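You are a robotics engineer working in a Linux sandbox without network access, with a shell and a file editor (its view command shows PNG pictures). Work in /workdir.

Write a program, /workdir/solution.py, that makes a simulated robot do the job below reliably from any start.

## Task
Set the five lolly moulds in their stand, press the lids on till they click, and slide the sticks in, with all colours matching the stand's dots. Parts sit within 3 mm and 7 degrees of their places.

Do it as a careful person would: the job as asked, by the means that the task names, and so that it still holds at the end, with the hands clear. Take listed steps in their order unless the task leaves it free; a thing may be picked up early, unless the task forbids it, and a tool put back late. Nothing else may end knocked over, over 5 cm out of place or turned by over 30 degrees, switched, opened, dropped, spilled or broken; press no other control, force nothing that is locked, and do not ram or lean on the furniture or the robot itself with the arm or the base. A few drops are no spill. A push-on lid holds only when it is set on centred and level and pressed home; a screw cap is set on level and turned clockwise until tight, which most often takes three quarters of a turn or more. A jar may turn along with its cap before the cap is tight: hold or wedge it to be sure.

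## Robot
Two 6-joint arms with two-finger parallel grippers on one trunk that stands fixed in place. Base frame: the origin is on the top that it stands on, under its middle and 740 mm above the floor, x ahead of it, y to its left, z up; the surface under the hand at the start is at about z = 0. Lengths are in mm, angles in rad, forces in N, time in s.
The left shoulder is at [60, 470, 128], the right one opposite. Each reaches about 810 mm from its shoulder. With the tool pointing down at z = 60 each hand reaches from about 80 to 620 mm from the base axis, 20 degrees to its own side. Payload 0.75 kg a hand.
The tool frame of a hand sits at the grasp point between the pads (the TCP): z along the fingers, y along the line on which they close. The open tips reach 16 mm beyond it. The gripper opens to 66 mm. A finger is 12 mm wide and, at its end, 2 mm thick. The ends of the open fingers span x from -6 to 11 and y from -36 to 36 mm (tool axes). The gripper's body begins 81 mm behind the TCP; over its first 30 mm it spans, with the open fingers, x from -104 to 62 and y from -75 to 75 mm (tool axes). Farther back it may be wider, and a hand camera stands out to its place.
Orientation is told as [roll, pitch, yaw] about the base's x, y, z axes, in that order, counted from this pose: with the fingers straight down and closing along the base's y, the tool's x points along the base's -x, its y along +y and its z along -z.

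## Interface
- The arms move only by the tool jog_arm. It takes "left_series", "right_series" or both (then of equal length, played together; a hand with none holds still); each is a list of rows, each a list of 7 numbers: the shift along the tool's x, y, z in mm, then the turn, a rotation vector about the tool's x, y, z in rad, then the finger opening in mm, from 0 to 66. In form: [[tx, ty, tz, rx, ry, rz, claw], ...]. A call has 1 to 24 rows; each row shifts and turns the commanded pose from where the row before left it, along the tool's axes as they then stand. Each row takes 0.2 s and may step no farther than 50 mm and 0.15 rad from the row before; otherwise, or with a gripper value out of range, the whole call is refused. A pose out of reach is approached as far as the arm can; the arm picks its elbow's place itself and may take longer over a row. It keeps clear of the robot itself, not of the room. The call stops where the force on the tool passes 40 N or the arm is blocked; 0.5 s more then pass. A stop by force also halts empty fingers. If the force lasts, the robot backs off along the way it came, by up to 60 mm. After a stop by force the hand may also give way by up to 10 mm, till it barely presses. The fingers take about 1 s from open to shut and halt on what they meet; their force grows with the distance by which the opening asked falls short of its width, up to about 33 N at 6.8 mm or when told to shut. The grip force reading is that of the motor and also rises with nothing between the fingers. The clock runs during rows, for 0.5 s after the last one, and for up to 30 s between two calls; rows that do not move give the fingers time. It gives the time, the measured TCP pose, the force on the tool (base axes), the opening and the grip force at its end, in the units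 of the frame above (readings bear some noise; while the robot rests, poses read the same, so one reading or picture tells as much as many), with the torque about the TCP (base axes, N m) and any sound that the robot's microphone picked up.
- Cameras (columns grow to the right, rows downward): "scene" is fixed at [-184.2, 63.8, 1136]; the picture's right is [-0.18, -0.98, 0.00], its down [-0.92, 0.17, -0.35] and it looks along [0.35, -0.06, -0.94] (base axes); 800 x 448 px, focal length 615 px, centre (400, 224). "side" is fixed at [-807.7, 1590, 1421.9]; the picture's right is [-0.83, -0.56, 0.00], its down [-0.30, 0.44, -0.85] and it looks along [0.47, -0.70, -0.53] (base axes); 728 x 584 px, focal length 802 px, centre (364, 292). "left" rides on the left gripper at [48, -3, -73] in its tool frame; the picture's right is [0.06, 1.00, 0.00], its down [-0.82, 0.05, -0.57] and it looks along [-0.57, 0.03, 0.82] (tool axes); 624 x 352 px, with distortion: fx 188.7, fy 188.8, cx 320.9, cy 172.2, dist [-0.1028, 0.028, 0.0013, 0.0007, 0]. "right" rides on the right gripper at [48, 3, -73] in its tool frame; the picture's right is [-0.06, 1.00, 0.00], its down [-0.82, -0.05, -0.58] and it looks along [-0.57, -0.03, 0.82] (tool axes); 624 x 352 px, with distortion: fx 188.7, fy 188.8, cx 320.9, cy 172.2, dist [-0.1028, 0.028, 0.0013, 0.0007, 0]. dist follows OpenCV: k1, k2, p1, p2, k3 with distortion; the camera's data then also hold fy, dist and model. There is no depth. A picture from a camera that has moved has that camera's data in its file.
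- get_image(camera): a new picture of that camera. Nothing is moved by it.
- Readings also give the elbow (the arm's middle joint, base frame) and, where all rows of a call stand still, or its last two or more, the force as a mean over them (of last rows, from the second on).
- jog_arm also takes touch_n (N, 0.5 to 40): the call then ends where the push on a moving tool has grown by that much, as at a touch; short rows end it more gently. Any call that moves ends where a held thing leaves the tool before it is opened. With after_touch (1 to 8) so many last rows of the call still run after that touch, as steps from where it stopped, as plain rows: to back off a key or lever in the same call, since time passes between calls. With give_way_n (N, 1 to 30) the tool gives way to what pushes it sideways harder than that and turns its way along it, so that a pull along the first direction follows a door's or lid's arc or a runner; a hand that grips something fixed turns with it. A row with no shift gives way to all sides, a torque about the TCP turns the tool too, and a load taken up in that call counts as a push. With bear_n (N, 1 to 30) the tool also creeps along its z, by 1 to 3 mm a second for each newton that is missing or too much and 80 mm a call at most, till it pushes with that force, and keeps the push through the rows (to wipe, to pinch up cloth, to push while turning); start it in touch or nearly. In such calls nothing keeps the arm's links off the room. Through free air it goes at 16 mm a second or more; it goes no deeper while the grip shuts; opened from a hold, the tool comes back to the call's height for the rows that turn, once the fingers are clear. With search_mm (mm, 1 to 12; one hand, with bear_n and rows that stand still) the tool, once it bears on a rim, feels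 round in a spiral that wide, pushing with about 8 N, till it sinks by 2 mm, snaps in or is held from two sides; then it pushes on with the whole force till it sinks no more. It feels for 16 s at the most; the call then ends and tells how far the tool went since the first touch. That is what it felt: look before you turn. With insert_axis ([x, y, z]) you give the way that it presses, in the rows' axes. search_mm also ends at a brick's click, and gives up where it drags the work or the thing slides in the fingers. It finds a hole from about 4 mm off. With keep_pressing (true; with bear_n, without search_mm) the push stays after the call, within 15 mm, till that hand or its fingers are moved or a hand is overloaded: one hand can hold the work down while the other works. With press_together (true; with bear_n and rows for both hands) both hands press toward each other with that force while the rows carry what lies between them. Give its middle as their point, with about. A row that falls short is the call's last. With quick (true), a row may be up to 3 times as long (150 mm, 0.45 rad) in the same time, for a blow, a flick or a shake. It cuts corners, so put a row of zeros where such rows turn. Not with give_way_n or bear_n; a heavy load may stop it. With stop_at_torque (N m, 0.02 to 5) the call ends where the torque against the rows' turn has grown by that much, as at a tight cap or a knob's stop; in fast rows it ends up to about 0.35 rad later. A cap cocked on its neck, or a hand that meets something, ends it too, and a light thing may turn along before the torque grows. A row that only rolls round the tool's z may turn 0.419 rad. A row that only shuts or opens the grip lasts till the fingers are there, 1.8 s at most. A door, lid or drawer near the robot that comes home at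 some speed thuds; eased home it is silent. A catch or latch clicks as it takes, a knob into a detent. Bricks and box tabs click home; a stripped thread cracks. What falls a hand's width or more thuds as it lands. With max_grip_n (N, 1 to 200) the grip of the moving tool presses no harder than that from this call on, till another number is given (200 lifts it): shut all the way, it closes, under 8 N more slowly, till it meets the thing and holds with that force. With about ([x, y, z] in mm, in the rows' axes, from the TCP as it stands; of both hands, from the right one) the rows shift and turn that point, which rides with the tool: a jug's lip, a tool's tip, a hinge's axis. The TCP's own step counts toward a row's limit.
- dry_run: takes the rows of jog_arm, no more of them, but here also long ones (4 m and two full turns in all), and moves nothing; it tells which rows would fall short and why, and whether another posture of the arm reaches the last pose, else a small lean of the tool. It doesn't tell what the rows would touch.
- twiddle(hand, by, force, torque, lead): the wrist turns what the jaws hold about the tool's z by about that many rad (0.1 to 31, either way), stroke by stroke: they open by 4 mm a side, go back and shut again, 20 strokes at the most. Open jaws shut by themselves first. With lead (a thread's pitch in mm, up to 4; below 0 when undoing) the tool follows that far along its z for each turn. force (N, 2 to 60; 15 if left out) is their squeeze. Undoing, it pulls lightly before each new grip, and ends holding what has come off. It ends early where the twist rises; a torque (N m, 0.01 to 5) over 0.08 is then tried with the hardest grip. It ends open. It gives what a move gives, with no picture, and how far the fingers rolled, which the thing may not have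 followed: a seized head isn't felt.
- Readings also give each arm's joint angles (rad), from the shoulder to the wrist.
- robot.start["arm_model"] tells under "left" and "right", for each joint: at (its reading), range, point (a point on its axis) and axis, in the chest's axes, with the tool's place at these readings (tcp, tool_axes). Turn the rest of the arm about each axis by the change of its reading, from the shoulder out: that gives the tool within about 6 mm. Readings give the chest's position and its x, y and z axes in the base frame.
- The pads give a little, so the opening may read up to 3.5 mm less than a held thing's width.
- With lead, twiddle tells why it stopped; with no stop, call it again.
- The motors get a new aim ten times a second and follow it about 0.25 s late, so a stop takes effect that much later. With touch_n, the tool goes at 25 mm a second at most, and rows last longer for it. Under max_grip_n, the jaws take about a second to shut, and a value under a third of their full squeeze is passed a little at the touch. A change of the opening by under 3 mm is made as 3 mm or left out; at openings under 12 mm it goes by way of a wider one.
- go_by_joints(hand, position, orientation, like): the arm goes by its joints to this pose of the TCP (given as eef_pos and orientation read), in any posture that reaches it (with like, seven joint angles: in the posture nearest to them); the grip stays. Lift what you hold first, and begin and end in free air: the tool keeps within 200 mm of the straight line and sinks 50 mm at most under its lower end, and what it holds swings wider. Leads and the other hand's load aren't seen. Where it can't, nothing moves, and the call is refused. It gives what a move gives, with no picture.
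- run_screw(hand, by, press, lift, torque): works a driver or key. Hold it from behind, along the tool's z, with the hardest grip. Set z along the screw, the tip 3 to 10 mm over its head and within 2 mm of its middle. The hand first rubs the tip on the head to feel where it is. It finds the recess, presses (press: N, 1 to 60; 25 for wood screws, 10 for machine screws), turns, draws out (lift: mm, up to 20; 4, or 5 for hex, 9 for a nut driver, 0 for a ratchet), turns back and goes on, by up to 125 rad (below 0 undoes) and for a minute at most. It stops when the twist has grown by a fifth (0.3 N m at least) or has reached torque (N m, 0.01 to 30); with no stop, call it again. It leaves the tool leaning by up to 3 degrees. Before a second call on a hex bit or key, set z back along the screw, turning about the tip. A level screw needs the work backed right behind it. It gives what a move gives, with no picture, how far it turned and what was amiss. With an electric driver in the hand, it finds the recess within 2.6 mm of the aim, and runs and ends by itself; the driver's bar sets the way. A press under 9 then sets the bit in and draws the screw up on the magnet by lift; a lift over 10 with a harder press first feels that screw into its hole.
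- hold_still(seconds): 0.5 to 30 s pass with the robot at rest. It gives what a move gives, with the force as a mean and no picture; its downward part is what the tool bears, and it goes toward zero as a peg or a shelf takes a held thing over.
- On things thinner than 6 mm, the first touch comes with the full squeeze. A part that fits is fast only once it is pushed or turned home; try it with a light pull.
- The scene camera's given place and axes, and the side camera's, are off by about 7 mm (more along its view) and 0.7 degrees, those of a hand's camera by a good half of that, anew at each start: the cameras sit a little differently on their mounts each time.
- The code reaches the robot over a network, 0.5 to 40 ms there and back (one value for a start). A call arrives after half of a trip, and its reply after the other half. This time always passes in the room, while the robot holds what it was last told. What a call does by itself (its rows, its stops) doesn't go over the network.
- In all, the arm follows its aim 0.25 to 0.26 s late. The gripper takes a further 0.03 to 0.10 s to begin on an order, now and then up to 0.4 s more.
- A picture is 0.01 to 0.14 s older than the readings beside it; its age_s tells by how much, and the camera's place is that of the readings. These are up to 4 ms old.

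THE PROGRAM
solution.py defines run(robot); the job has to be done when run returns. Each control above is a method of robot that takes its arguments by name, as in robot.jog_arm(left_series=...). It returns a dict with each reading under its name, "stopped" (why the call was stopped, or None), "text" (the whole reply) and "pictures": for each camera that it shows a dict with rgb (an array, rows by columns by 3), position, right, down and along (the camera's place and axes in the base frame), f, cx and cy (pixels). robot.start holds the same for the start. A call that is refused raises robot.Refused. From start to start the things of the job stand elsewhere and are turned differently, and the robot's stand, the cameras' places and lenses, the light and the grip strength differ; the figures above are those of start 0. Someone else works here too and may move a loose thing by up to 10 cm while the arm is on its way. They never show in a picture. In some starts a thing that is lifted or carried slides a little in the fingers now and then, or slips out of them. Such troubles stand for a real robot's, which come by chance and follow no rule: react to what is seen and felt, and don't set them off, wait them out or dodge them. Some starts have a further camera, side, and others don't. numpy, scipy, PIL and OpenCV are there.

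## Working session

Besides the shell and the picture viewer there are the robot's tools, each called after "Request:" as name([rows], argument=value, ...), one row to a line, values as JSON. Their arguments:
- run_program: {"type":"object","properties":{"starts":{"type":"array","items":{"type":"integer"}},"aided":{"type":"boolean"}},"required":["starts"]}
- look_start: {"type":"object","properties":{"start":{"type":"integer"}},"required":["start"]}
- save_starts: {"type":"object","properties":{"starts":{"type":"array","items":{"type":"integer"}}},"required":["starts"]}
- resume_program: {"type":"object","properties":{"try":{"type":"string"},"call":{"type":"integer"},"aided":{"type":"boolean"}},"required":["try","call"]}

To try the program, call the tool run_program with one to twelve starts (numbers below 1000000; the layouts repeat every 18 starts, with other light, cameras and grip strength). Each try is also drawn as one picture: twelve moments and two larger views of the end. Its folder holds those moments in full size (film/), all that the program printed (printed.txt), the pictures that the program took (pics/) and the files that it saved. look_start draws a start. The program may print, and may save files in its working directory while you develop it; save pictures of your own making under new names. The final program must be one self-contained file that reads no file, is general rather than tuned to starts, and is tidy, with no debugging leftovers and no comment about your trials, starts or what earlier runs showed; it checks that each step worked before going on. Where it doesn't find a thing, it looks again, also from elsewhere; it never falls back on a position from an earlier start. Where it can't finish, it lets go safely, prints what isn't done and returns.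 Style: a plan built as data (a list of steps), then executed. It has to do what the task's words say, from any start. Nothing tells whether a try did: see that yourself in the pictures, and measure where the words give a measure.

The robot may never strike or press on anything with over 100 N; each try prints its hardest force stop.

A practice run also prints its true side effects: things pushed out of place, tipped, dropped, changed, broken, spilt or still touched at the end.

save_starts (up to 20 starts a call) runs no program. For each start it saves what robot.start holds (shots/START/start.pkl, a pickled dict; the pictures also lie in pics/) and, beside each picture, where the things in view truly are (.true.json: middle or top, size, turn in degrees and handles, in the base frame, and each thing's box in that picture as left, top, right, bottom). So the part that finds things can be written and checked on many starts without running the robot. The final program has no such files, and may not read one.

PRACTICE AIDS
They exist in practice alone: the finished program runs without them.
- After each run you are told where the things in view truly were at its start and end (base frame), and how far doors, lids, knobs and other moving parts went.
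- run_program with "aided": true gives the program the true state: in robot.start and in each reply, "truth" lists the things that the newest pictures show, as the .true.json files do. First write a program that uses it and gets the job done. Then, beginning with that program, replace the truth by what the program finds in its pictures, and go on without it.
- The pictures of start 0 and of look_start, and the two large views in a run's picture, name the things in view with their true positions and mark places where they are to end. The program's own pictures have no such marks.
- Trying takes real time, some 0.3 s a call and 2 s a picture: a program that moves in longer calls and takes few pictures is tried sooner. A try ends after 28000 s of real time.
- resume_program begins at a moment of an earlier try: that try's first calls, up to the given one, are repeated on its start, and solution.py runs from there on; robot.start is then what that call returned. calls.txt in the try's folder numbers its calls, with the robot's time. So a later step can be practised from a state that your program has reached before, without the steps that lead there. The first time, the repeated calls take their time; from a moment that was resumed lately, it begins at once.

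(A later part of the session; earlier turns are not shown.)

```bash
cd /workdir && ls -la src dev && wc -l src/*.py && cat src/a_*.py src/b_arm.py
```

```text
dev:
total 27580
drwxr-xr-x 3 agent agent     4096 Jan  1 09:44 .
drwxr-xr-x 9 agent agent     4096 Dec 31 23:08 ..
drwxr-xr-x 2 agent agent     4096 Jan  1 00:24 __pycache__
-rw-r--r-- 1 agent agent    10618 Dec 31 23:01 ba0.pkl
-rw-r--r-- 1 agent agent     1855 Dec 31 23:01 ba0.py
-rw-r--r-- 1 agent agent     2074 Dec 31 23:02 ba1.py
-rw-r--r-- 1 agent agent      420 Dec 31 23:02 ba2.py
-rw-r--r-- 1 agent agent      545 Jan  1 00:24 build.py
-rw-r--r-- 1 agent agent     1821 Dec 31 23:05 cal0.py
-rw-r--r-- 1 agent agent     1275 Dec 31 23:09 card.py
-rw-r--r-- 1 agent agent     1313 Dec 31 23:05 carve.py
-rw-r--r-- 1 agent agent     3059 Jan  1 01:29 common_tail.py
-rw-r--r-- 1 agent agent     3138 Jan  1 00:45 core.py
-rw-r--r-- 1 agent agent      406 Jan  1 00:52 d1.py
-rw-r--r-- 1 agent agent      712 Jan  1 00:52 d2.py
-rw-r--r-- 1 agent agent 27756644 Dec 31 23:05 d5.pkl
-rw-r--r-- 1 agent agent     2647 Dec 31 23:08 dims.py
-rw-r--r-- 1 agent agent     2217 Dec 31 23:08 dims1.py
-rw-r--r-- 1 agent agent      350 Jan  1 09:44 ed.py
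-rw-r--r-- 1 agent agent      441 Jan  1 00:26 fits.py
-rw-r--r-- 1 agent agent     2540 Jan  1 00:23 harness.py
-rw-r--r-- 1 agent agent      914 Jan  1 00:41 j1.py
-rw-r--r-- 1 agent agent     1055 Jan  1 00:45 l1.py
-rw-r--r-- 1 agent agent      732 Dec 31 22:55 lay.py
-rw-r--r-- 1 agent agent      413 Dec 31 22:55 mont.py
-rw-r--r-- 1 agent agent      481 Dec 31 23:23 r1.py
-rw-r--r-- 1 agent agent     4245 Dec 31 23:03 rb.py
-rw-r--r-- 1 agent agent     1230 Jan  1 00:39 s1.py
-rw-r--r-- 1 agent agent      996 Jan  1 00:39 s2.py
-rw-r--r-- 1 agent agent      581 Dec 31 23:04 show.py
-rw-r--r-- 1 agent agent   270255 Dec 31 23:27 sight.pkl
-rw-r--r-- 1 agent agent      726 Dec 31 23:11 t1.py
-rw-r--r-- 1 agent agent     1207 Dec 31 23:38 t10.py
-rw-r--r-- 1 agent agent      435 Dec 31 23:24 t2.py
-rw-r--r-- 1 agent agent     2329 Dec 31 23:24 t3.py
-rw-r--r-- 1 agent agent      555 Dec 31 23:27 t4.py
-rw-r--r-- 1 agent agent     2188 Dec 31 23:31 t5.py
-rw-r--r-- 1 agent agent     1811 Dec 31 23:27 t6.py
-rw-r--r-- 1 agent agent      507 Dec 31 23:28 t7.py
-rw-r--r-- 1 agent agent     1137 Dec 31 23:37 t8.py
-rw-r--r-- 1 agent agent      571 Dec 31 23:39 t9.py
-rw-r--r-- 1 agent agent     1295 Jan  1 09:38 tail_a.py
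-rw-r--r-- 1 agent agent      529 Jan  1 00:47 tail_run.py
-rw-r--r-- 1 agent agent     1272 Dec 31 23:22 tail_survey.py
-rw-r--r-- 1 agent agent      620 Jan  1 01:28 u1.py
-rw-r--r-- 1 agent agent      414 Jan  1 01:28 u2.py
-rw-r--r-- 1 agent agent      856 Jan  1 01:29 u3.py
-rw-r--r-- 1 agent agent     1060 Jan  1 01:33 u4.py
-rw-r--r-- 1 agent agent      457 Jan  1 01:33 u5.py
-rw-r--r-- 1 agent agent     1253 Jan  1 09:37 u6.py
-rw-r--r-- 1 agent agent     1412 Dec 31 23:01 vis0.py

src:
total 108
drwxr-xr-x 2 agent agent  4096 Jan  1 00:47 .
drwxr-xr-x 9 agent agent  4096 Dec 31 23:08 ..
-rw-r--r-- 1 agent agent  2457 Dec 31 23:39 a_geometry.py
-rw-r--r-- 1 agent agent  9979 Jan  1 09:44 b_arm.py
-rw-r--r-- 1 agent agent  8587 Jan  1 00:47 c_shapes.py
-rw-r--r-- 1 agent agent 10531 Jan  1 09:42 d_vision.py
-rw-r--r-- 1 agent agent  5631 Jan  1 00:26 e_stand.py
-rw-r--r-- 1 agent agent  7632 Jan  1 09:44 f_finding.py
-rw-r--r-- 1 agent agent  5169 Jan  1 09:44 g_room.py
-rw-r--r-- 1 agent agent  7413 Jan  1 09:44 h_job.py
-rw-r--r-- 1 agent agent 13651 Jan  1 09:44 i_handling.py
-rw-r--r-- 1 agent agent  6065 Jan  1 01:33 j_fitting.py
-rw-r--r-- 1 agent agent  1019 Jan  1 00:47 z_run.py
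  101 src/a_geometry.py
  210 src/b_arm.py
  173 src/c_shapes.py
  193 src/d_vision.py
  105 src/e_stand.py
  119 src/f_finding.py
  102 src/g_room.py
  144 src/h_job.py
  270 src/i_handling.py
  139 src/j_fitting.py
   32 src/z_run.py
 1588 total
"""Lolly set: seat five moulds in their stand, press the lids on, slide the sticks in.

Each arm first learns its joint offsets and its camera's mount from the stand's dots. The left hand
lifts each lying mould and passes it to the right hand, which does all the fitting. Parts are located
by fitting their outlines to the hand cameras' pictures: on the table, in the fingers and in place.
Lengths are in mm and angles in rad; a pose is a 4 x 4 matrix.
"""
from collections import namedtuple
from dataclasses import dataclass
from itertools import combinations, product

import cv2
import numpy as np
from scipy.optimize import least_squares, linear_sum_assignment
from scipy.spatial.transform import Rotation


class Trouble(Exception):
    """A step did not work out."""


# ---------------------------------------------------------------- poses

def rx(a):
    c, s = np.cos(a), np.sin(a)
    return np.array([[1, 0, 0], [0, c, -s], [0, s, c]])


def ry(a):
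    c, s = np.cos(a), np.sin(a)
    return np.array([[c, 0, s], [0, 1, 0], [-s, 0, c]])


def rz(a):
    c, s = np.cos(a), np.sin(a)
    return np.array([[c, -s, 0], [s, c, 0], [0, 0, 1]])


def pose(place=(0, 0, 0), turn=np.eye(3)):
    T = np.eye(4)
    T[:3, :3], T[:3, 3] = turn, place
    return T


def shift(x=0.0, y=0.0, z=0.0):
    return pose((x, y, z))


def turned(turn):
    return pose((0, 0, 0), turn)


def inv(T):
    return pose(-T[:3, :3].T @ T[:3, 3], T[:3, :3].T)


def apply(T, points):
    return np.asarray(points, float) @ T[:3, :3].T + T[:3, 3]


def to_vector(T):
    return np.r_[T[:3, 3], Rotation.from_matrix(T[:3, :3]).as_rotvec()]


def from_vector(v):
    return pose(v[:3], Rotation.from_rotvec(v[3:6]).as_matrix())


def norm(v):
    return np.linalg.norm(v, axis=-1)


def unit(v):
    return v / np.maximum(norm(v), 1e-9)[..., None]


def apart(A, B):
    """Distance and angle between two poses."""
    v = to_vector(inv(A) @ B)
    return norm(v[:3]), norm(v[3:])


def blend(A, B, share):
    return A @ from_vector(to_vector(inv(A) @ B) * share)


def heading(v):
    return np.arctan2(v[1], v[0])


DOWN = np.diag([-1.0, 1.0, -1.0])
HALF_TURN = turned(rz(np.pi))


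def hand_down(x, y, z, yaw=0.0, pitch=0.0, roll=0.0):
    return pose((x, y, z), rz(yaw) @ ry(pitch) @ rx(roll) @ DOWN)


def nearer_twin(T, like):
    """Of a part's two poses that look the same, the one nearer to `like`."""
    return T if T[:3, 0] @ like[:3, 0] >= 0 else T @ HALF_TURN


# ---------------------------------------------------------------- the arms

MIRROR = {"right": 1, "left": -1}
SHOULDER = np.array([60.0, -470.0, 128.0])
UPPER_ARM, FOREARM, HAND = np.array([60.0, 0.0, 300.0]), 300.0, 199.7
LOWEST = np.array([-3.05, -1.81, 0.04, -3.05, -1.83, -3.05])
HIGHEST = np.array([3.05, 1.22, 3.10, 3.05, 2.19, 3.05])
FRICTION = np.array([0.006, 0.011, 0.0095, 0.004, 0.003, 0.006])   # by how much a moving joint trails its aim
SAG = np.array([0.0, 0.016, 0.009, 0.0, -0.001, 0.0])              # by how much it hangs below its aim
OPEN = 66.0


def shoulder(side):
    return SHOULDER * [1, MIRROR[side], 1]


def forward(side, q):
    s = MIRROR[side]
    R = rz(s * q[0]) @ ry(q[1])
    place = shoulder(side) + R @ UPPER_ARM
    R = R @ ry(q[2])
    place = place + FOREARM * R[:, 2]
    R = R @ rz(s * q[3]) @ ry(q[4]) @ rz(s * q[5])
    return pose(place + HAND * R[:, 2], R)


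def inverse(side, T):
    """Joint angles for a tool pose, elbow up and wrist bent down; None where it is out of reach."""
    s = MIRROR[side]
    wrist = T[:3, 3] - HAND * T[:3, 2] - shoulder(side)
    out, upper, crook = np.hypot(*wrist[:2]), norm(UPPER_ARM), np.arctan2(UPPER_ARM[0], UPPER_ARM[2])
    cosine = (wrist @ wrist - upper ** 2 - FOREARM ** 2) / (2 * upper * FOREARM)
    if abs(cosine) > 1:
        return None
    bend = np.arccos(cosine)
    lift = np.arctan2(out, wrist[2]) - np.arctan2(FOREARM * np.sin(bend), upper + FOREARM * cosine) - crook
    W = (rz(heading(wrist)) @ ry(lift + bend + crook)).T @ T[:3, :3]
    return np.array([s * heading(wrist), lift, bend + crook, s * np.arctan2(W[1, 2], W[0, 2]),
                     np.arccos(np.clip(W[2, 2], -1, 1)), s * np.arctan2(W[2, 1], -W[2, 0])])


def jacobian(side, q, point=(0, 0, 0)):
    """How a point of the tool moves and turns (base axes) with each joint."""
    T = forward(side, q)
    columns = []
    for step in np.eye(6) * 1e-5:
        N = forward(side, q + step)
        spin = N[:3, :3] @ T[:3, :3].T
        columns.append(np.r_[apply(N, point) - apply(T, point), spin[2, 1], spin[0, 2], spin[1, 0]] / 1e-5)
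    return np.array(columns).T


def read_tool(reply, side):
    roll, pitch, yaw = reply[side + "_orientation"]
    return hand_down(*reply[side + "_eef_pos"], yaw, pitch, roll)


def read_camera(picture):
    axes = np.c_[picture["right"], picture["down"], picture["along"]]
    return pose(picture["position"], Rotation.from_matrix(axes).as_matrix())


class Arm:
    """One arm. It is told true poses, and makes up for its joints' offsets, sag and friction."""

    def __init__(self, robot, side):
        self.robot, self.side = robot, side
        self.offsets = np.zeros(6)                  # true joint angles less the read ones
        self.given_mount = inv(read_tool(robot.start, side)) @ read_camera(robot.start["pictures"][side])
        self.mount = self.given_mount               # the camera's true pose on the tool
        self.read_bias = np.zeros(6)                # joint angles by the pictures' data less those by the readings
        self.trim, self.way = -SAG, np.zeros(6)     # mean aim less reading; which way each joint last went
        self.opening, self.heard, self.load = OPEN, "", None
        self.white = np.ones(3)
        self.note(robot.start)
        self.aim = self.read + self.trim

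    @property
    def joints(self):
        return self.read + self.offsets

    @property
    def tool(self):
        return forward(self.side, self.joints)

    def note(self, reply):
        read = inverse(self.side, read_tool(reply, self.side))
        if read is None or reply[self.side + "_joint angles"][3] < 0.45:
            read = np.delete(reply[self.side + "_joint angles"], 2)
        self.read = read + self.read_bias
        self.width, self.grip_force = reply[self.side + "_width"], reply[self.side + "_grip_force"]
        self.heard += str(reply.get("heard") or "")
        self.reply = reply

    def solve(self, T, margin=0.05):
        """True joint angles for a tool pose, or None if they are not well within the arm's range."""
        q = inverse(self.side, T)
        if q is None or q[2] < 0.4 or q[4] < 0.25:
            return None
        read = q - self.offsets
        return q if np.all(read > LOWEST + margin) and np.all(read < HIGHEST - margin) else None

    def reset_aim(self):
        """Aim at where the arm is, by a call that takes its aim whole instead of as a step."""
        aim = np.clip(self.read - SAG, LOWEST, HIGHEST)
        aim[2] = max(aim[2], 0.35)
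        T = forward(self.side, aim)
        self.note(self.robot.go_by_joints(
            hand=self.side, position=T[:3, 3].tolist(), like=np.insert(aim, 2, 0.0).tolist(),
            orientation=Rotation.from_matrix(T[:3, :3] @ DOWN).as_euler("xyz").tolist()))
        self.aim, self.trim, self.way = aim, -SAG, np.zeros(6)

    def rows_through(self, aims):
        poses = [forward(self.side, aim) for aim in [self.aim, *aims]]
        return [to_vector(inv(A) @ B).tolist() + [self.opening] for A, B in zip(poses, poses[1:])]

    def can_follow(self, path):
        """Whether the arm can go through these true joint angles without meeting the robot's body."""
        stops = path[::-1][::len(path) // 22 + 1][::-1]
        rows = self.rows_through([q - self.offsets + self.trim for q in stops])
        return not rows or "fall short" not in self.robot.dry_run(**{self.side + "_series": rows})["text"]

    def send(self, aims, rest=0, **options):
        """Go through these aims, in rows that the robot accepts, and rest for so many rows."""
        stops = [self.aim]
        for aim in aims:
            distance, angle = apart(forward(self.side, stops[-1]), forward(self.side, aim))
            stops += list(np.linspace(stops[-1], aim, int(max(distance / 44, angle / 0.13)) + 2)[1:])
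        rows = self.rows_through(stops[1:]) + [[0.0] * 6 + [self.opening]] * rest
        for first in range(0, len(rows), 24):
            self.note(self.robot.jog_arm(**{self.side + "_series": rows[first:first + 24]}, **options))
            if self.reply["stopped"]:
                self.aim = self.read
                raise Trouble(self.reply["stopped"].split(";")[0])
            if "out of reach" in self.reply["text"]:
                self.aim = self.read + self.trim + FRICTION * self.way
                raise Trouble(f"the {self.side} arm fell short")
        self.aim = stops[-1]
        if self.load and self.width < 5:
            raise Trouble(f"the {self.load.thing} left the fingers")

    def learn(self, before):
        """In free air, what is left between aim and reading tells how far the joints that moved hang below their aim."""
        lead = self.aim - self.read
        trim = np.where(np.abs(self.read - before) > 0.0015, 0.3 * self.trim + 0.7 * (lead - FRICTION * self.way), self.trim)
        trim = np.clip(trim, lead - FRICTION, lead + FRICTION)
        if np.abs(trim + SAG).max() > 0.06:
            raise Trouble(f"the {self.side} arm is held up")
        self.trim = trim

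    def follow(self, path, rest=0, free=True):
        """Go through these true joint angles; `free` if nothing is to be touched."""
        aims, before, last = [], self.read, self.joints
        for q in path:
            moves = np.abs(q - last) > 0.0012
            self.way, last = np.where(moves, np.sign(q - last), self.way), np.where(moves, q, last)
            aims.append(q - self.offsets + self.trim + FRICTION * self.way)
        self.send(aims, rest)
        if free:
            self.learn(before)

    def line_to(self, T, pace=30.0):
        distance, angle = apart(self.tool, T)
        count = int(max(distance / pace, angle * 350 / pace)) + 1
        path = [inverse(self.side, blend(self.tool, T, k / count)) for k in range(1, count + 1)]
        if any(q is None for q in path) or np.abs(np.diff([self.joints] + path, axis=0)).max() > 1:
            raise Trouble(f"the {self.side} arm cannot go straight there")
        return path

    def move(self, T, pace=30.0, rest=0, free=True):
        self.follow(self.line_to(T, pace), rest, free)

    def settle(self, T, within=1.0, point=(0, 0, 0), tries=6):
        """Bring a point of the tool to its place. The light wrist joints take up what the heavy ones stick short of."""
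        for _ in range(tries):
            miss = np.r_[apply(T, point) - apply(self.tool, point),
                         Rotation.from_matrix(T[:3, :3] @ self.tool[:3, :3].T).as_rotvec()]
            if norm(miss[:3] @ T[:3, :3] * [1, 1, 0.5]) < within and norm(miss[3:]) < 0.008 + 0.008 * within:
                return
            if norm(miss[:3]) > 14:
                raise Trouble(f"the {self.side} arm is held up")
            J = jacobian(self.side, self.joints, point)
            step = np.linalg.lstsq(J, miss, rcond=None)[0]
            loose = np.abs(step) > [0.003, 0.004, 0.004, 0, 0, 0]
            weights = np.array([1, 1, 0.3, 40, 40, 40])
            step = np.zeros(6)
            step[loose] = np.linalg.lstsq(J[:, loose] * weights[:, None], miss * weights, rcond=None)[0]
            self.nudge(step)

    def nudge(self, step):
        """Move the joints by small steps, each from the edge of its friction."""
        go = np.abs(step) > 0.0008
        self.way = np.where(go, np.sign(step), self.way)
        before = self.read
        self.send([np.where(go, self.read + step + self.trim + FRICTION * self.way, self.aim)])
        self.learn(before)

    def grip(self, opening, **options):
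        self.opening = float(opening)
        self.send([], rest=1, **options)

    def look(self):
        picture = self.robot.get_image(camera=self.side)["pictures"][self.side]
        read = inverse(self.side, read_camera(picture) @ inv(self.given_mount))
        if read is not None and np.abs(read - self.read).max() < 0.02:
            self.read_bias = self.read_bias + 0.6 * (read - self.read)
            self.read = read
        return View(picture, self)
```

```bash
cd /workdir && cat src/c_*.py src/d_vision.py
```

```text
# ---------------------------------------------------------------- shapes
# A part's x runs along its width, its y along its thickness and its z up, as it stands in the stand.

Ring = namedtuple("Ring", "half_x half_y radius z")
Edges = namedtuple("Edges", "points tangents outward outer")


def ring_points(ring, counts):
    """Points round a rounded rectangle, counter-clockwise, with their outward normals."""
    n_x, n_y, n_corner = counts
    core = np.array([ring.half_x, ring.half_y]) - ring.radius
    bend = (np.arange(n_corner) + 0.5) / n_corner * np.pi / 2
    along_x, along_y = (np.arange(n_x) + 0.5) / n_x, (np.arange(n_y) + 0.5) / n_y
    angle = np.r_[np.zeros(n_y), bend, np.full(n_x, np.pi / 2), bend + np.pi / 2]
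    x = np.r_[np.ones(n_y + n_corner), 1 - 2 * along_x, -np.ones(n_corner)]
    y = np.r_[2 * along_y - 1, np.ones(n_x + 2 * n_corner)]
    normals = np.c_[np.cos(angle), np.sin(angle), 0 * angle]
    half = np.c_[x * core[0], y * core[1], 0 * x] + ring.radius * normals
    return np.r_[half, -half] + [0, 0, ring.z], np.r_[normals, -normals]


def ring_counts(ring, step):
    return (int(round(2 * (ring.half_x - ring.radius) / step)), int(round(2 * (ring.half_y - ring.radius) / step)),
            max(2, int(round(1.6 * ring.radius / step))))


def round_about(normals):
    return np.c_[-normals[:, 1], normals[:, 0], 0 * normals[:, 0]]


class Loft:
    """The convex solid between two rings."""

    def __init__(self, low, high, step=2.0):
        self.low, self.high, self.step = Ring(*low), Ring(*high), step
        counts = ring_counts(self.high, step)
        self.bottom, self.normals = ring_points(self.low, counts)
        self.top, _ = ring_points(self.high, counts)
        self.tangents = round_about(self.normals)
        self.sides = unit(np.cross(self.tangents, self.top - self.bottom))
        self.bounds = np.array([f(np.r_[self.bottom, self.top], axis=0) for f in (np.min, np.max)])

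    def depth(self, points):
        """How deep points lie inside; below 0 outside."""
        low, high = np.array(self.low), np.array(self.high)
        share = np.clip((points[..., 2:] - low[3]) / (high[3] - low[3]), 0, 1)
        ring = low[:3] + share * (high - low)[:3]
        over = np.abs(points[..., :2]) - ring[..., :2] + ring[..., 2:]
        across = ring[..., 2] - norm(np.maximum(over, 0)) - np.minimum(over.max(-1), 0)
        return np.minimum(across, np.minimum(points[..., 2] - low[3], high[3] - points[..., 2]))

    def edges(self, eye):
        facing = np.einsum("ij,ij->i", unit(eye - self.top), self.sides)
        found = []
        for points, up in ((self.bottom, -1), (self.top, 1)):
            cap = up * (eye[2] - points[0, 2]) > 0
            seen = (facing > 0) | cap
            outward = self.sides + [0, 0, up]
            found.append(Edges(points[seen], self.tangents[seen], outward[seen], ((facing > 0) != cap)[seen]))
        count = max(2, int((self.high.z - self.low.z) / self.step))
        share = ((np.arange(count) + 0.5) / count)[:, None]
        for i in np.nonzero((facing > 0) != (np.roll(facing, -1) > 0))[0]:
            j = (i + 1) % len(facing)
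            mix = facing[i] / (facing[i] - facing[j])
            a, b, side = (v[i] + mix * (v[j] - v[i]) for v in (self.bottom, self.top, self.sides))
            found.append(Edges(a + share * (b - a), np.tile(unit(b - a), (count, 1)), np.tile(side, (count, 1)),
                               np.ones(count, bool)))
        return found


class Pebble(Loft):
    """A block with all its edges rounded, so that only its outline shows."""

    def __init__(self, half_x, half_y, radius, low, high):
        super().__init__((half_x, half_y, radius, low), (half_x, half_y, radius, high))
        self.radius = radius
        self.core = Loft(*[(half_x - radius, half_y - radius, 0.2, z) for z in (low + radius, high - radius)], step=1.5)

    def edges(self, eye):
        points, tangents, outward, outer = map(np.concatenate, zip(*self.core.edges(eye)))
        aside = unit(np.cross(tangents, points - eye))
        aside *= np.sign(np.sum(aside * outward, 1))[:, None]
        return [Edges(*(column[outer] for column in (points + self.radius * aside, tangents, aside, outer)))]


class Mark:
    """A ring on a face that looks up: a dot, or the brim of a hollow. `within` is a brim that it is seen through."""

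    def __init__(self, ring, at=(0, 0), step=2.0, within=None):
        self.ring, self.within = Ring(*ring), within and Loft(within[:3] + (within[3] - 1,), within[:3] + (within[3] + 1,))
        points, self.normals = ring_points(self.ring, ring_counts(self.ring, step))
        self.points = points + [*at, 0]

    def edges(self, eye):
        seen = np.full(len(self.points), eye[2] > self.ring.z + 1)
        if self.within and seen.any():
            share = (self.within.low.z + 1 - self.ring.z) / (eye[2] - self.ring.z)
            seen = self.within.depth(self.points + share * (eye - self.points)) > 0.5
        return [Edges(self.points[seen], round_about(self.normals[seen]), self.normals[seen], np.zeros(seen.sum(), bool))]


class Shape:
    def __init__(self, solids, marks=()):
        self.solids, self.marks = list(solids), list(marks)

    def hides(self, points, eye, skip=None, margin=-0.2):
        """Which points lie behind this shape as seen from the eye."""
        hidden, sight = np.zeros(len(points), bool), eye - points + 1e-9
        for solid in self.solids:
            if solid is not skip:
                ends = (solid.bounds[:, None] + np.array([-margin, margin])[:, None, None] - points) / sight
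                first, last = np.maximum(ends.min(0).max(1), 0), np.minimum(ends.max(0).min(1), 1)
                near = first < last
                if near.any():
                    share = first[near, None] + np.linspace(0.04, 0.96, 9) * (last - first)[near, None]
                    hidden[near] |= solid.depth(points[near, None] + share[..., None] * sight[near, None]).max(1) > -margin
        return hidden

    def edges(self, eye):
        found = []
        for piece in self.solids + self.marks:
            mine = Edges(*map(np.concatenate, zip(*piece.edges(eye))))
            seen = ~self.hides(mine.points, eye, skip=piece) if piece in self.solids else slice(None)
            found.append([column[seen] for column in mine])
        return Edges(*map(np.concatenate, zip(*found)))


def box(xs, ys, zs):
    return np.array([xs, ys, zs], float).T


def box_points(corners, step=10.0):
    """Points on a box's faces."""
    lines = [np.linspace(a, b, int(np.ceil((b - a) / step)) + 1) for a, b in corners.T]
    grid = np.stack(np.meshgrid(*lines, indexing="ij"), -1).reshape(-1, 3)
    return grid[((grid == corners[0]) | (grid == corners[1])).any(1)]


Kind = namedtuple("Kind", "name shape boxes")

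MOULD_LENGTH, COLLAR = 85.0, 15.0      # a mould's origin is the middle of its mouth
MOULD = Kind("mould", Shape([Loft((23, 14, 5, -COLLAR), (23, 14, 5, 0)),
                             Loft((17, 8.8, 4, -MOULD_LENGTH), (21, 11.5, 4, -COLLAR))], [Mark((19.7, 10.6, 3, 0))]),
             [box((-23, 23), (-14, 14), (-COLLAR, 0)), box((-20, 20), (-11, 11), (-MOULD_LENGTH, -COLLAR))])

LID_HEIGHT, LID_FLOOR = 17.0, 10.0     # a lid's origin is the middle of its underside
LID = Kind("lid", Shape([Loft((26, 17, 5.5, 0), (26, 17, 5.5, LID_HEIGHT))], [Mark((23.9, 15, 3.8, LID_HEIGHT))]),
           [box((-26, 26), (-17, 17), (0, LID_HEIGHT))])

STICK_LENGTH, HANDLE = 103.0, 44.0     # a stick's origin is the middle of its top
STICK = Kind("stick", Shape([Pebble(10.05, 5.05, 2, -HANDLE, 0), Loft((5.1, 1.2, 0.2, 5 - STICK_LENGTH), (5.1, 1.2, 0.2, -HANDLE)),
                             Loft((3.1, 1.2, 0.2, -STICK_LENGTH), (5.1, 1.2, 0.2, 5 - STICK_LENGTH), 1.2)]),
             [box((-10.5, 10.5), (-5.5, 5.5), (-HANDLE, 0)), box((-5.5, 5.5), (-1.5, 1.5), (-STICK_LENGTH, -HANDLE))])

STICK_TOP, HOLDER_TOP, STICK_PITCH = 109.0, 64.0, 34.0
HOLDER = Kind("stick holder", Shape([Loft((22, 83, 1, 0), (22, 83, 1, HOLDER_TOP), 5)]),
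              [box((-22, 22), (-83, 83), (0, HOLDER_TOP))])

CARD = Kind("card", Shape([Loft((148.5, 210, 1, -1.5), (148.5, 210, 1, 0), 16)]),     # its z points out of its face
            [box((-149, 149), (-211, 211), (-60, 0)), box((-80, 70), (-211, 211), (-130, -60))])


@dataclass(eq=False)
class Thing:
    kind: Kind
    pose: np.ndarray
    colour: str = None
    lost: bool = False      # then the pose is where it was last known to be

    def __str__(self):
        return f"{self.colour or ''} {self.kind.name}".strip()


# ---------------------------------------------------------------- pictures

HUES = {"red": 0.0, "orange": 25.0, "yellow": 47.0, "green": 122.0, "blue": 220.0}
HUE_LIMITS = (-40.0, 11.0, 36.0, 75.0, 170.0, 260.0)
FINGER_OUTLINE = np.array([(-1, 0, 16), (9.5, 0, 16), (17.6, 18, -25), (23, 30, -33), (25, 140, -33), (-70, 140, -60),
                           (-70, 4, -60), (-21, 4.5, -48), (-14, 3, -25), (-1, 0, 16)])   # as the camera sees it, y from the pad


def name_hue(hue):
    index = np.searchsorted(HUE_LIMITS, (hue + 60) % 360 - 60) - 1
    return list(HUES)[index] if 0 <= index < len(HUES) else None


def white_balance(pictures):
    """Gains that make the commonest near-grey tone of these pictures grey."""
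    pixels = np.concatenate([p[:130:4, ::4].reshape(-1, 3) for p in pictures]).astype(float)
    pixels = np.log(pixels[(pixels.min(1) > 45) & (pixels.max(1) < 250)])
    tints, cast = pixels - pixels.mean(1, keepdims=True), np.zeros(3)
    for reach in (0.25, 0.15, 0.08, 0.05):
        near = norm(tints - cast) < reach
        cast = np.median(tints[near], axis=0) if near.any() else cast
    return np.exp(-cast)


class View:
    """A hand camera's picture, with where the camera truly was."""

    def __init__(self, picture, arm):
        self.raw, self.read, self.side, self.width = picture["rgb"], arm.read, arm.side, arm.width
        self.focal = np.array([picture["f"], picture.get("fy", picture["f"])])
        self.centre = np.array([picture["cx"], picture["cy"]]) - 0.5
        self.lens = np.array(picture.get("dist", np.zeros(5)), float)
        self.size = np.array(self.raw.shape[1::-1])
        self.update(arm)

    def update(self, arm):
        """Take over the arm's newest calibration."""
        self.tool = forward(self.side, self.read + arm.offsets)
        self.camera = self.tool @ arm.mount
        self.eye = self.camera[:3, 3]
        self.rgb = cv2.GaussianBlur(self.raw.astype(np.float32) * arm.white.astype(np.float32), (0, 0), 0.6)
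        self.hue, _, self.value = cv2.split(cv2.cvtColor(self.rgb, cv2.COLOR_RGB2HSV))
        self.strength = (self.value - self.rgb.min(2)) / (self.value + 15)
        self.tints, self.clear = {}, np.ones(self.raw.shape[:2], np.uint8)
        outline = np.linspace(FINGER_OUTLINE[:-1], FINGER_OUTLINE[1:], 8, axis=1).reshape(-1, 3) + [0, self.width / 2, 0]
        for s in (1, -1):
            pixels = self.lens_map(apply(inv(arm.mount), outline * [1, s, 1]))
            cv2.fillPoly(self.clear, [np.round(pixels).astype(np.int32)], 0)
        self.clear[-22:] = 0
        self.clear = cv2.erode(self.clear, np.ones((5, 5), np.uint8), borderValue=0)

    def lens_map(self, points):
        xy = points[..., :2] / np.maximum(points[..., 2:], 1e-3)
        xy = xy * np.minimum(1, 2.8 / np.maximum(norm(xy), 1e-9))[..., None]
        x, y = xy[..., 0], xy[..., 1]
        k1, k2, p1, p2, k3 = self.lens
        r2 = x * x + y * y
        gain = 1 + r2 * (k1 + r2 * (k2 + r2 * k3))
        bent = np.stack([x * gain + 2 * p1 * x * y + p2 * (r2 + 2 * x * x), y * gain + p1 * (r2 + 2 * y * y) + 2 * p2 * x * y], -1)
        return bent * self.focal + self.centre

    def project(self, points):
        return self.lens_map(apply(inv(self.camera), points))

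    def rays(self, pixels):
        K = np.array([[self.focal[0], 0, self.centre[0]], [0, self.focal[1], self.centre[1]], [0, 0, 1]])
        xy = cv2.undistortPointsIter(np.asarray(pixels, float).reshape(-1, 1, 2), K, self.lens, None, None, (3, 40, 1e-7))
        return unit(np.c_[xy[:, 0], np.ones(len(xy))]) @ self.camera[:3, :3].T

    def at_height(self, pixels, z):
        rays = self.rays(pixels)
        return self.eye + rays * ((z - self.eye[2]) / np.minimum(rays[:, 2], -0.05))[:, None]

    def sample(self, image, pixels, how=cv2.INTER_LINEAR):
        flat = np.asarray(pixels, np.float32).reshape(-1, 2)
        padded = np.resize(flat, (-(-len(flat) // 1024) or 1, 1024, 2))
        values = cv2.remap(image, padded, None, how)
        return values.reshape(-1, *image.shape[2:])[:len(flat)].reshape(np.shape(pixels)[:-1] + image.shape[2:])

    def shows(self, pixels):
        return self.sample(self.clear, pixels, cv2.INTER_NEAREST) > 0

    def tint(self, colour):
        """How much each pixel is of this colour, from 0 to 1. With no colour: how light and grey it is."""
        if colour not in self.tints:
            if colour is None:
                share = 3.5 * np.log(self.rgb.min(2) + 25)
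            else:
                index, hue = list(HUES).index(colour), (self.hue + 60) % 360 - 60
                inside = np.minimum(hue - HUE_LIMITS[index], HUE_LIMITS[index + 1] - hue)
                share = np.clip(0.7 + inside / 8, 0, 1) * np.clip((self.strength - 0.12) / 0.6, 0, 1)
            self.tints[colour] = share.astype(np.float32)
        return self.tints[colour]

    def sees(self, points, things, margin=1.2):
        """Which points lie in the picture, and behind neither the fingers nor these things."""
        seen = self.shows(self.project(points))
        for thing in things:
            to_own = inv(thing.pose)
            seen[seen] = ~thing.kind.shape.hides(apply(to_own, points[seen]), apply(to_own, self.eye), margin=margin)
        return seen

    def normals(self, edges, T):
        """The edges' outward normals in the picture, and how many pixels of edge each stands for, up to one."""
        points = apply(T, edges.points)
        along, out = (self.project(points + 0.1 * v @ T[:3, :3].T) - self.project(points) for v in (edges.tangents, edges.outward))
        normals = unit(along[:, ::-1] * [1, -1])
        return normals * np.where(np.sum(normals * out, 1) < 0, -1, 1)[:, None], np.minimum(norm(along) * 20, 1)

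    def outline(self, shape, T, behind=()):
        """The shape's edges that show, with their pixels, normals and weights."""
        edges = shape.edges(apply(inv(T), self.eye))
        seen = self.sees(apply(T, edges.points), behind)
        edges = Edges(*(column[seen] for column in edges))
        return edges, self.project(apply(T, edges.points)), *self.normals(edges, T)

    def find_edges(self, pixels, normals, reach, outer, tint):
        """How far along each normal the likeliest few edges lie, and how plain they are."""
        steps = np.arange(-np.ceil(reach) - 2, np.ceil(reach) + 2.1, 0.5)
        lines = pixels[:, None] + steps[None, :, None] * normals[:, None]
        profile = self.sample(self.rgb, lines, cv2.INTER_CUBIC)
        change = profile[:, 2:] - profile[:, :-2]
        grey = change.mean(2, keepdims=True)
        slope = norm(grey + 1.8 * (change - grey))
        contrast = slope / (profile[:, 1:-1].mean(2) + 40)
        before, here, after = slope[:, 2:-4], slope[:, 3:-3], slope[:, 4:-2]
        plain = np.clip((contrast[:, 3:-3] - 0.015) / 0.07, 0, 1) * ((here >= before) & (here > after))
        plain *= self.shows(lines[:, 4:-4])
        if tint is not None:
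            share = self.sample(tint, lines)
            drop = np.clip(2.5 * (share[:, :-8] - share[:, 8:]), 0.15, 1)
            plain *= np.where(outer[:, None], drop, np.clip(2 * (share[:, :-8] + share[:, 8:]), 0.15, 1))
        score = plain * (1 + np.minimum(contrast[:, 3:-3], 0.5)) * np.exp(-0.5 * (steps[4:-4] / reach) ** 2)
        best = (np.arange(len(pixels))[:, None], np.argsort(-score, axis=1)[:, :4])
        curve = np.minimum(before[best] - 2 * here[best] + after[best], -1e-6)
        return steps[4:-4][best[1]] + np.clip(0.25 * (before[best] - after[best]) / curve, -0.3, 0.3), plain[best]


Fit = namedtuple("Fit", "pose match count")


def best_step(slopes, gaps, plains, weights, done, draws):
    """The step, in units of the leeway, that lays the outline on most of the edges found, and the share that it meets.

    It starts from no step and from `draws` random handfuls of edges, and narrows these down while it refines them.
    """
    def solve(trust):
        normal = (slopes.T * trust.sum(2)[:, None]) @ slopes + np.eye(6)
        return np.linalg.solve(normal, ((trust * gaps).sum(2) @ slopes - done)[..., None])[..., 0]

    odds = weights[:, None] * plains
    drawn = np.random.default_rng(0).random((draws, *odds.shape)) < 5 * odds / (odds.sum() + 1e-9)
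    steps = np.r_[np.zeros((1, 6)), solve(drawn)]
    for scale, keep in ((3.0, 40), (2.0, 16), (1.5, 8), (1.2, 4), (1.0, 1), (1.0, 1)):
        trust = odds / (1 + ((gaps - (steps @ slopes.T)[..., None]) / scale) ** 2) ** 2
        merits = trust.max(2).sum(1) / weights.sum() - 0.006 * norm(steps + done) ** 2
        trust = trust[np.argsort(-merits)[:keep]]
        steps = solve(trust * (trust == trust.max(2, keepdims=True)))
    met = np.minimum(2 * plains, 1) * (np.abs(gaps - (slopes @ steps[0])[:, None]) < 1.0)
    return steps[0], weights @ met.max(1) / weights.sum()


def fit(shape, guess, views, leeway, reach, colour=None, behind=(), frame=None):
    """Fit a shape's edges to pictures, seeking them at first within `reach` mm of the guess.

    `leeway` is how far the pose may be from `guess`, along and about the axes of `frame` (its own if not given).
    The result tells the share of the edges that were found, and their number.
    """
    frame = guess if frame is None else frame
    leeway = np.maximum(leeway, 1e-5)
    placed = lambda change: frame @ from_vector(change * leeway) @ inv(frame) @ guess
    change = np.zeros(6)
    for within, draws in ((reach, 400), (0.7 * reach, 300), (2, 0), (1, 0)):
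        T, found = placed(change), []
        for view in views:
            edges, pixels, normals, weights = view.outline(shape, T, behind)
            if len(pixels):
                span = np.clip(within * view.focal[0] / norm(apply(T, edges.points.mean(0)) - view.eye), 1.6, 24)
                moved = [view.project(apply(placed(change + step), edges.points)) for step in np.eye(6) * 0.01]
                slopes = np.stack([np.sum((there - pixels) * normals, 1) for there in moved], 1) * 100
                found.append((slopes, *view.find_edges(pixels, normals, span, edges.outer, colour and view.tint(colour)), weights))
        if not found:
            return Fit(T, 0.0, 0)
        slopes, gaps, plains, weights = map(np.concatenate, zip(*found))
        step, match = best_step(slopes, gaps, plains, weights, change, draws)
        change = change + step
    return Fit(from_vector(to_vector(placed(change))), match, weights.sum())


def leeway(across, up=0.0, turn=0.0, lean=0.0):
    return np.array([across, across, up, lean, lean, turn])
```

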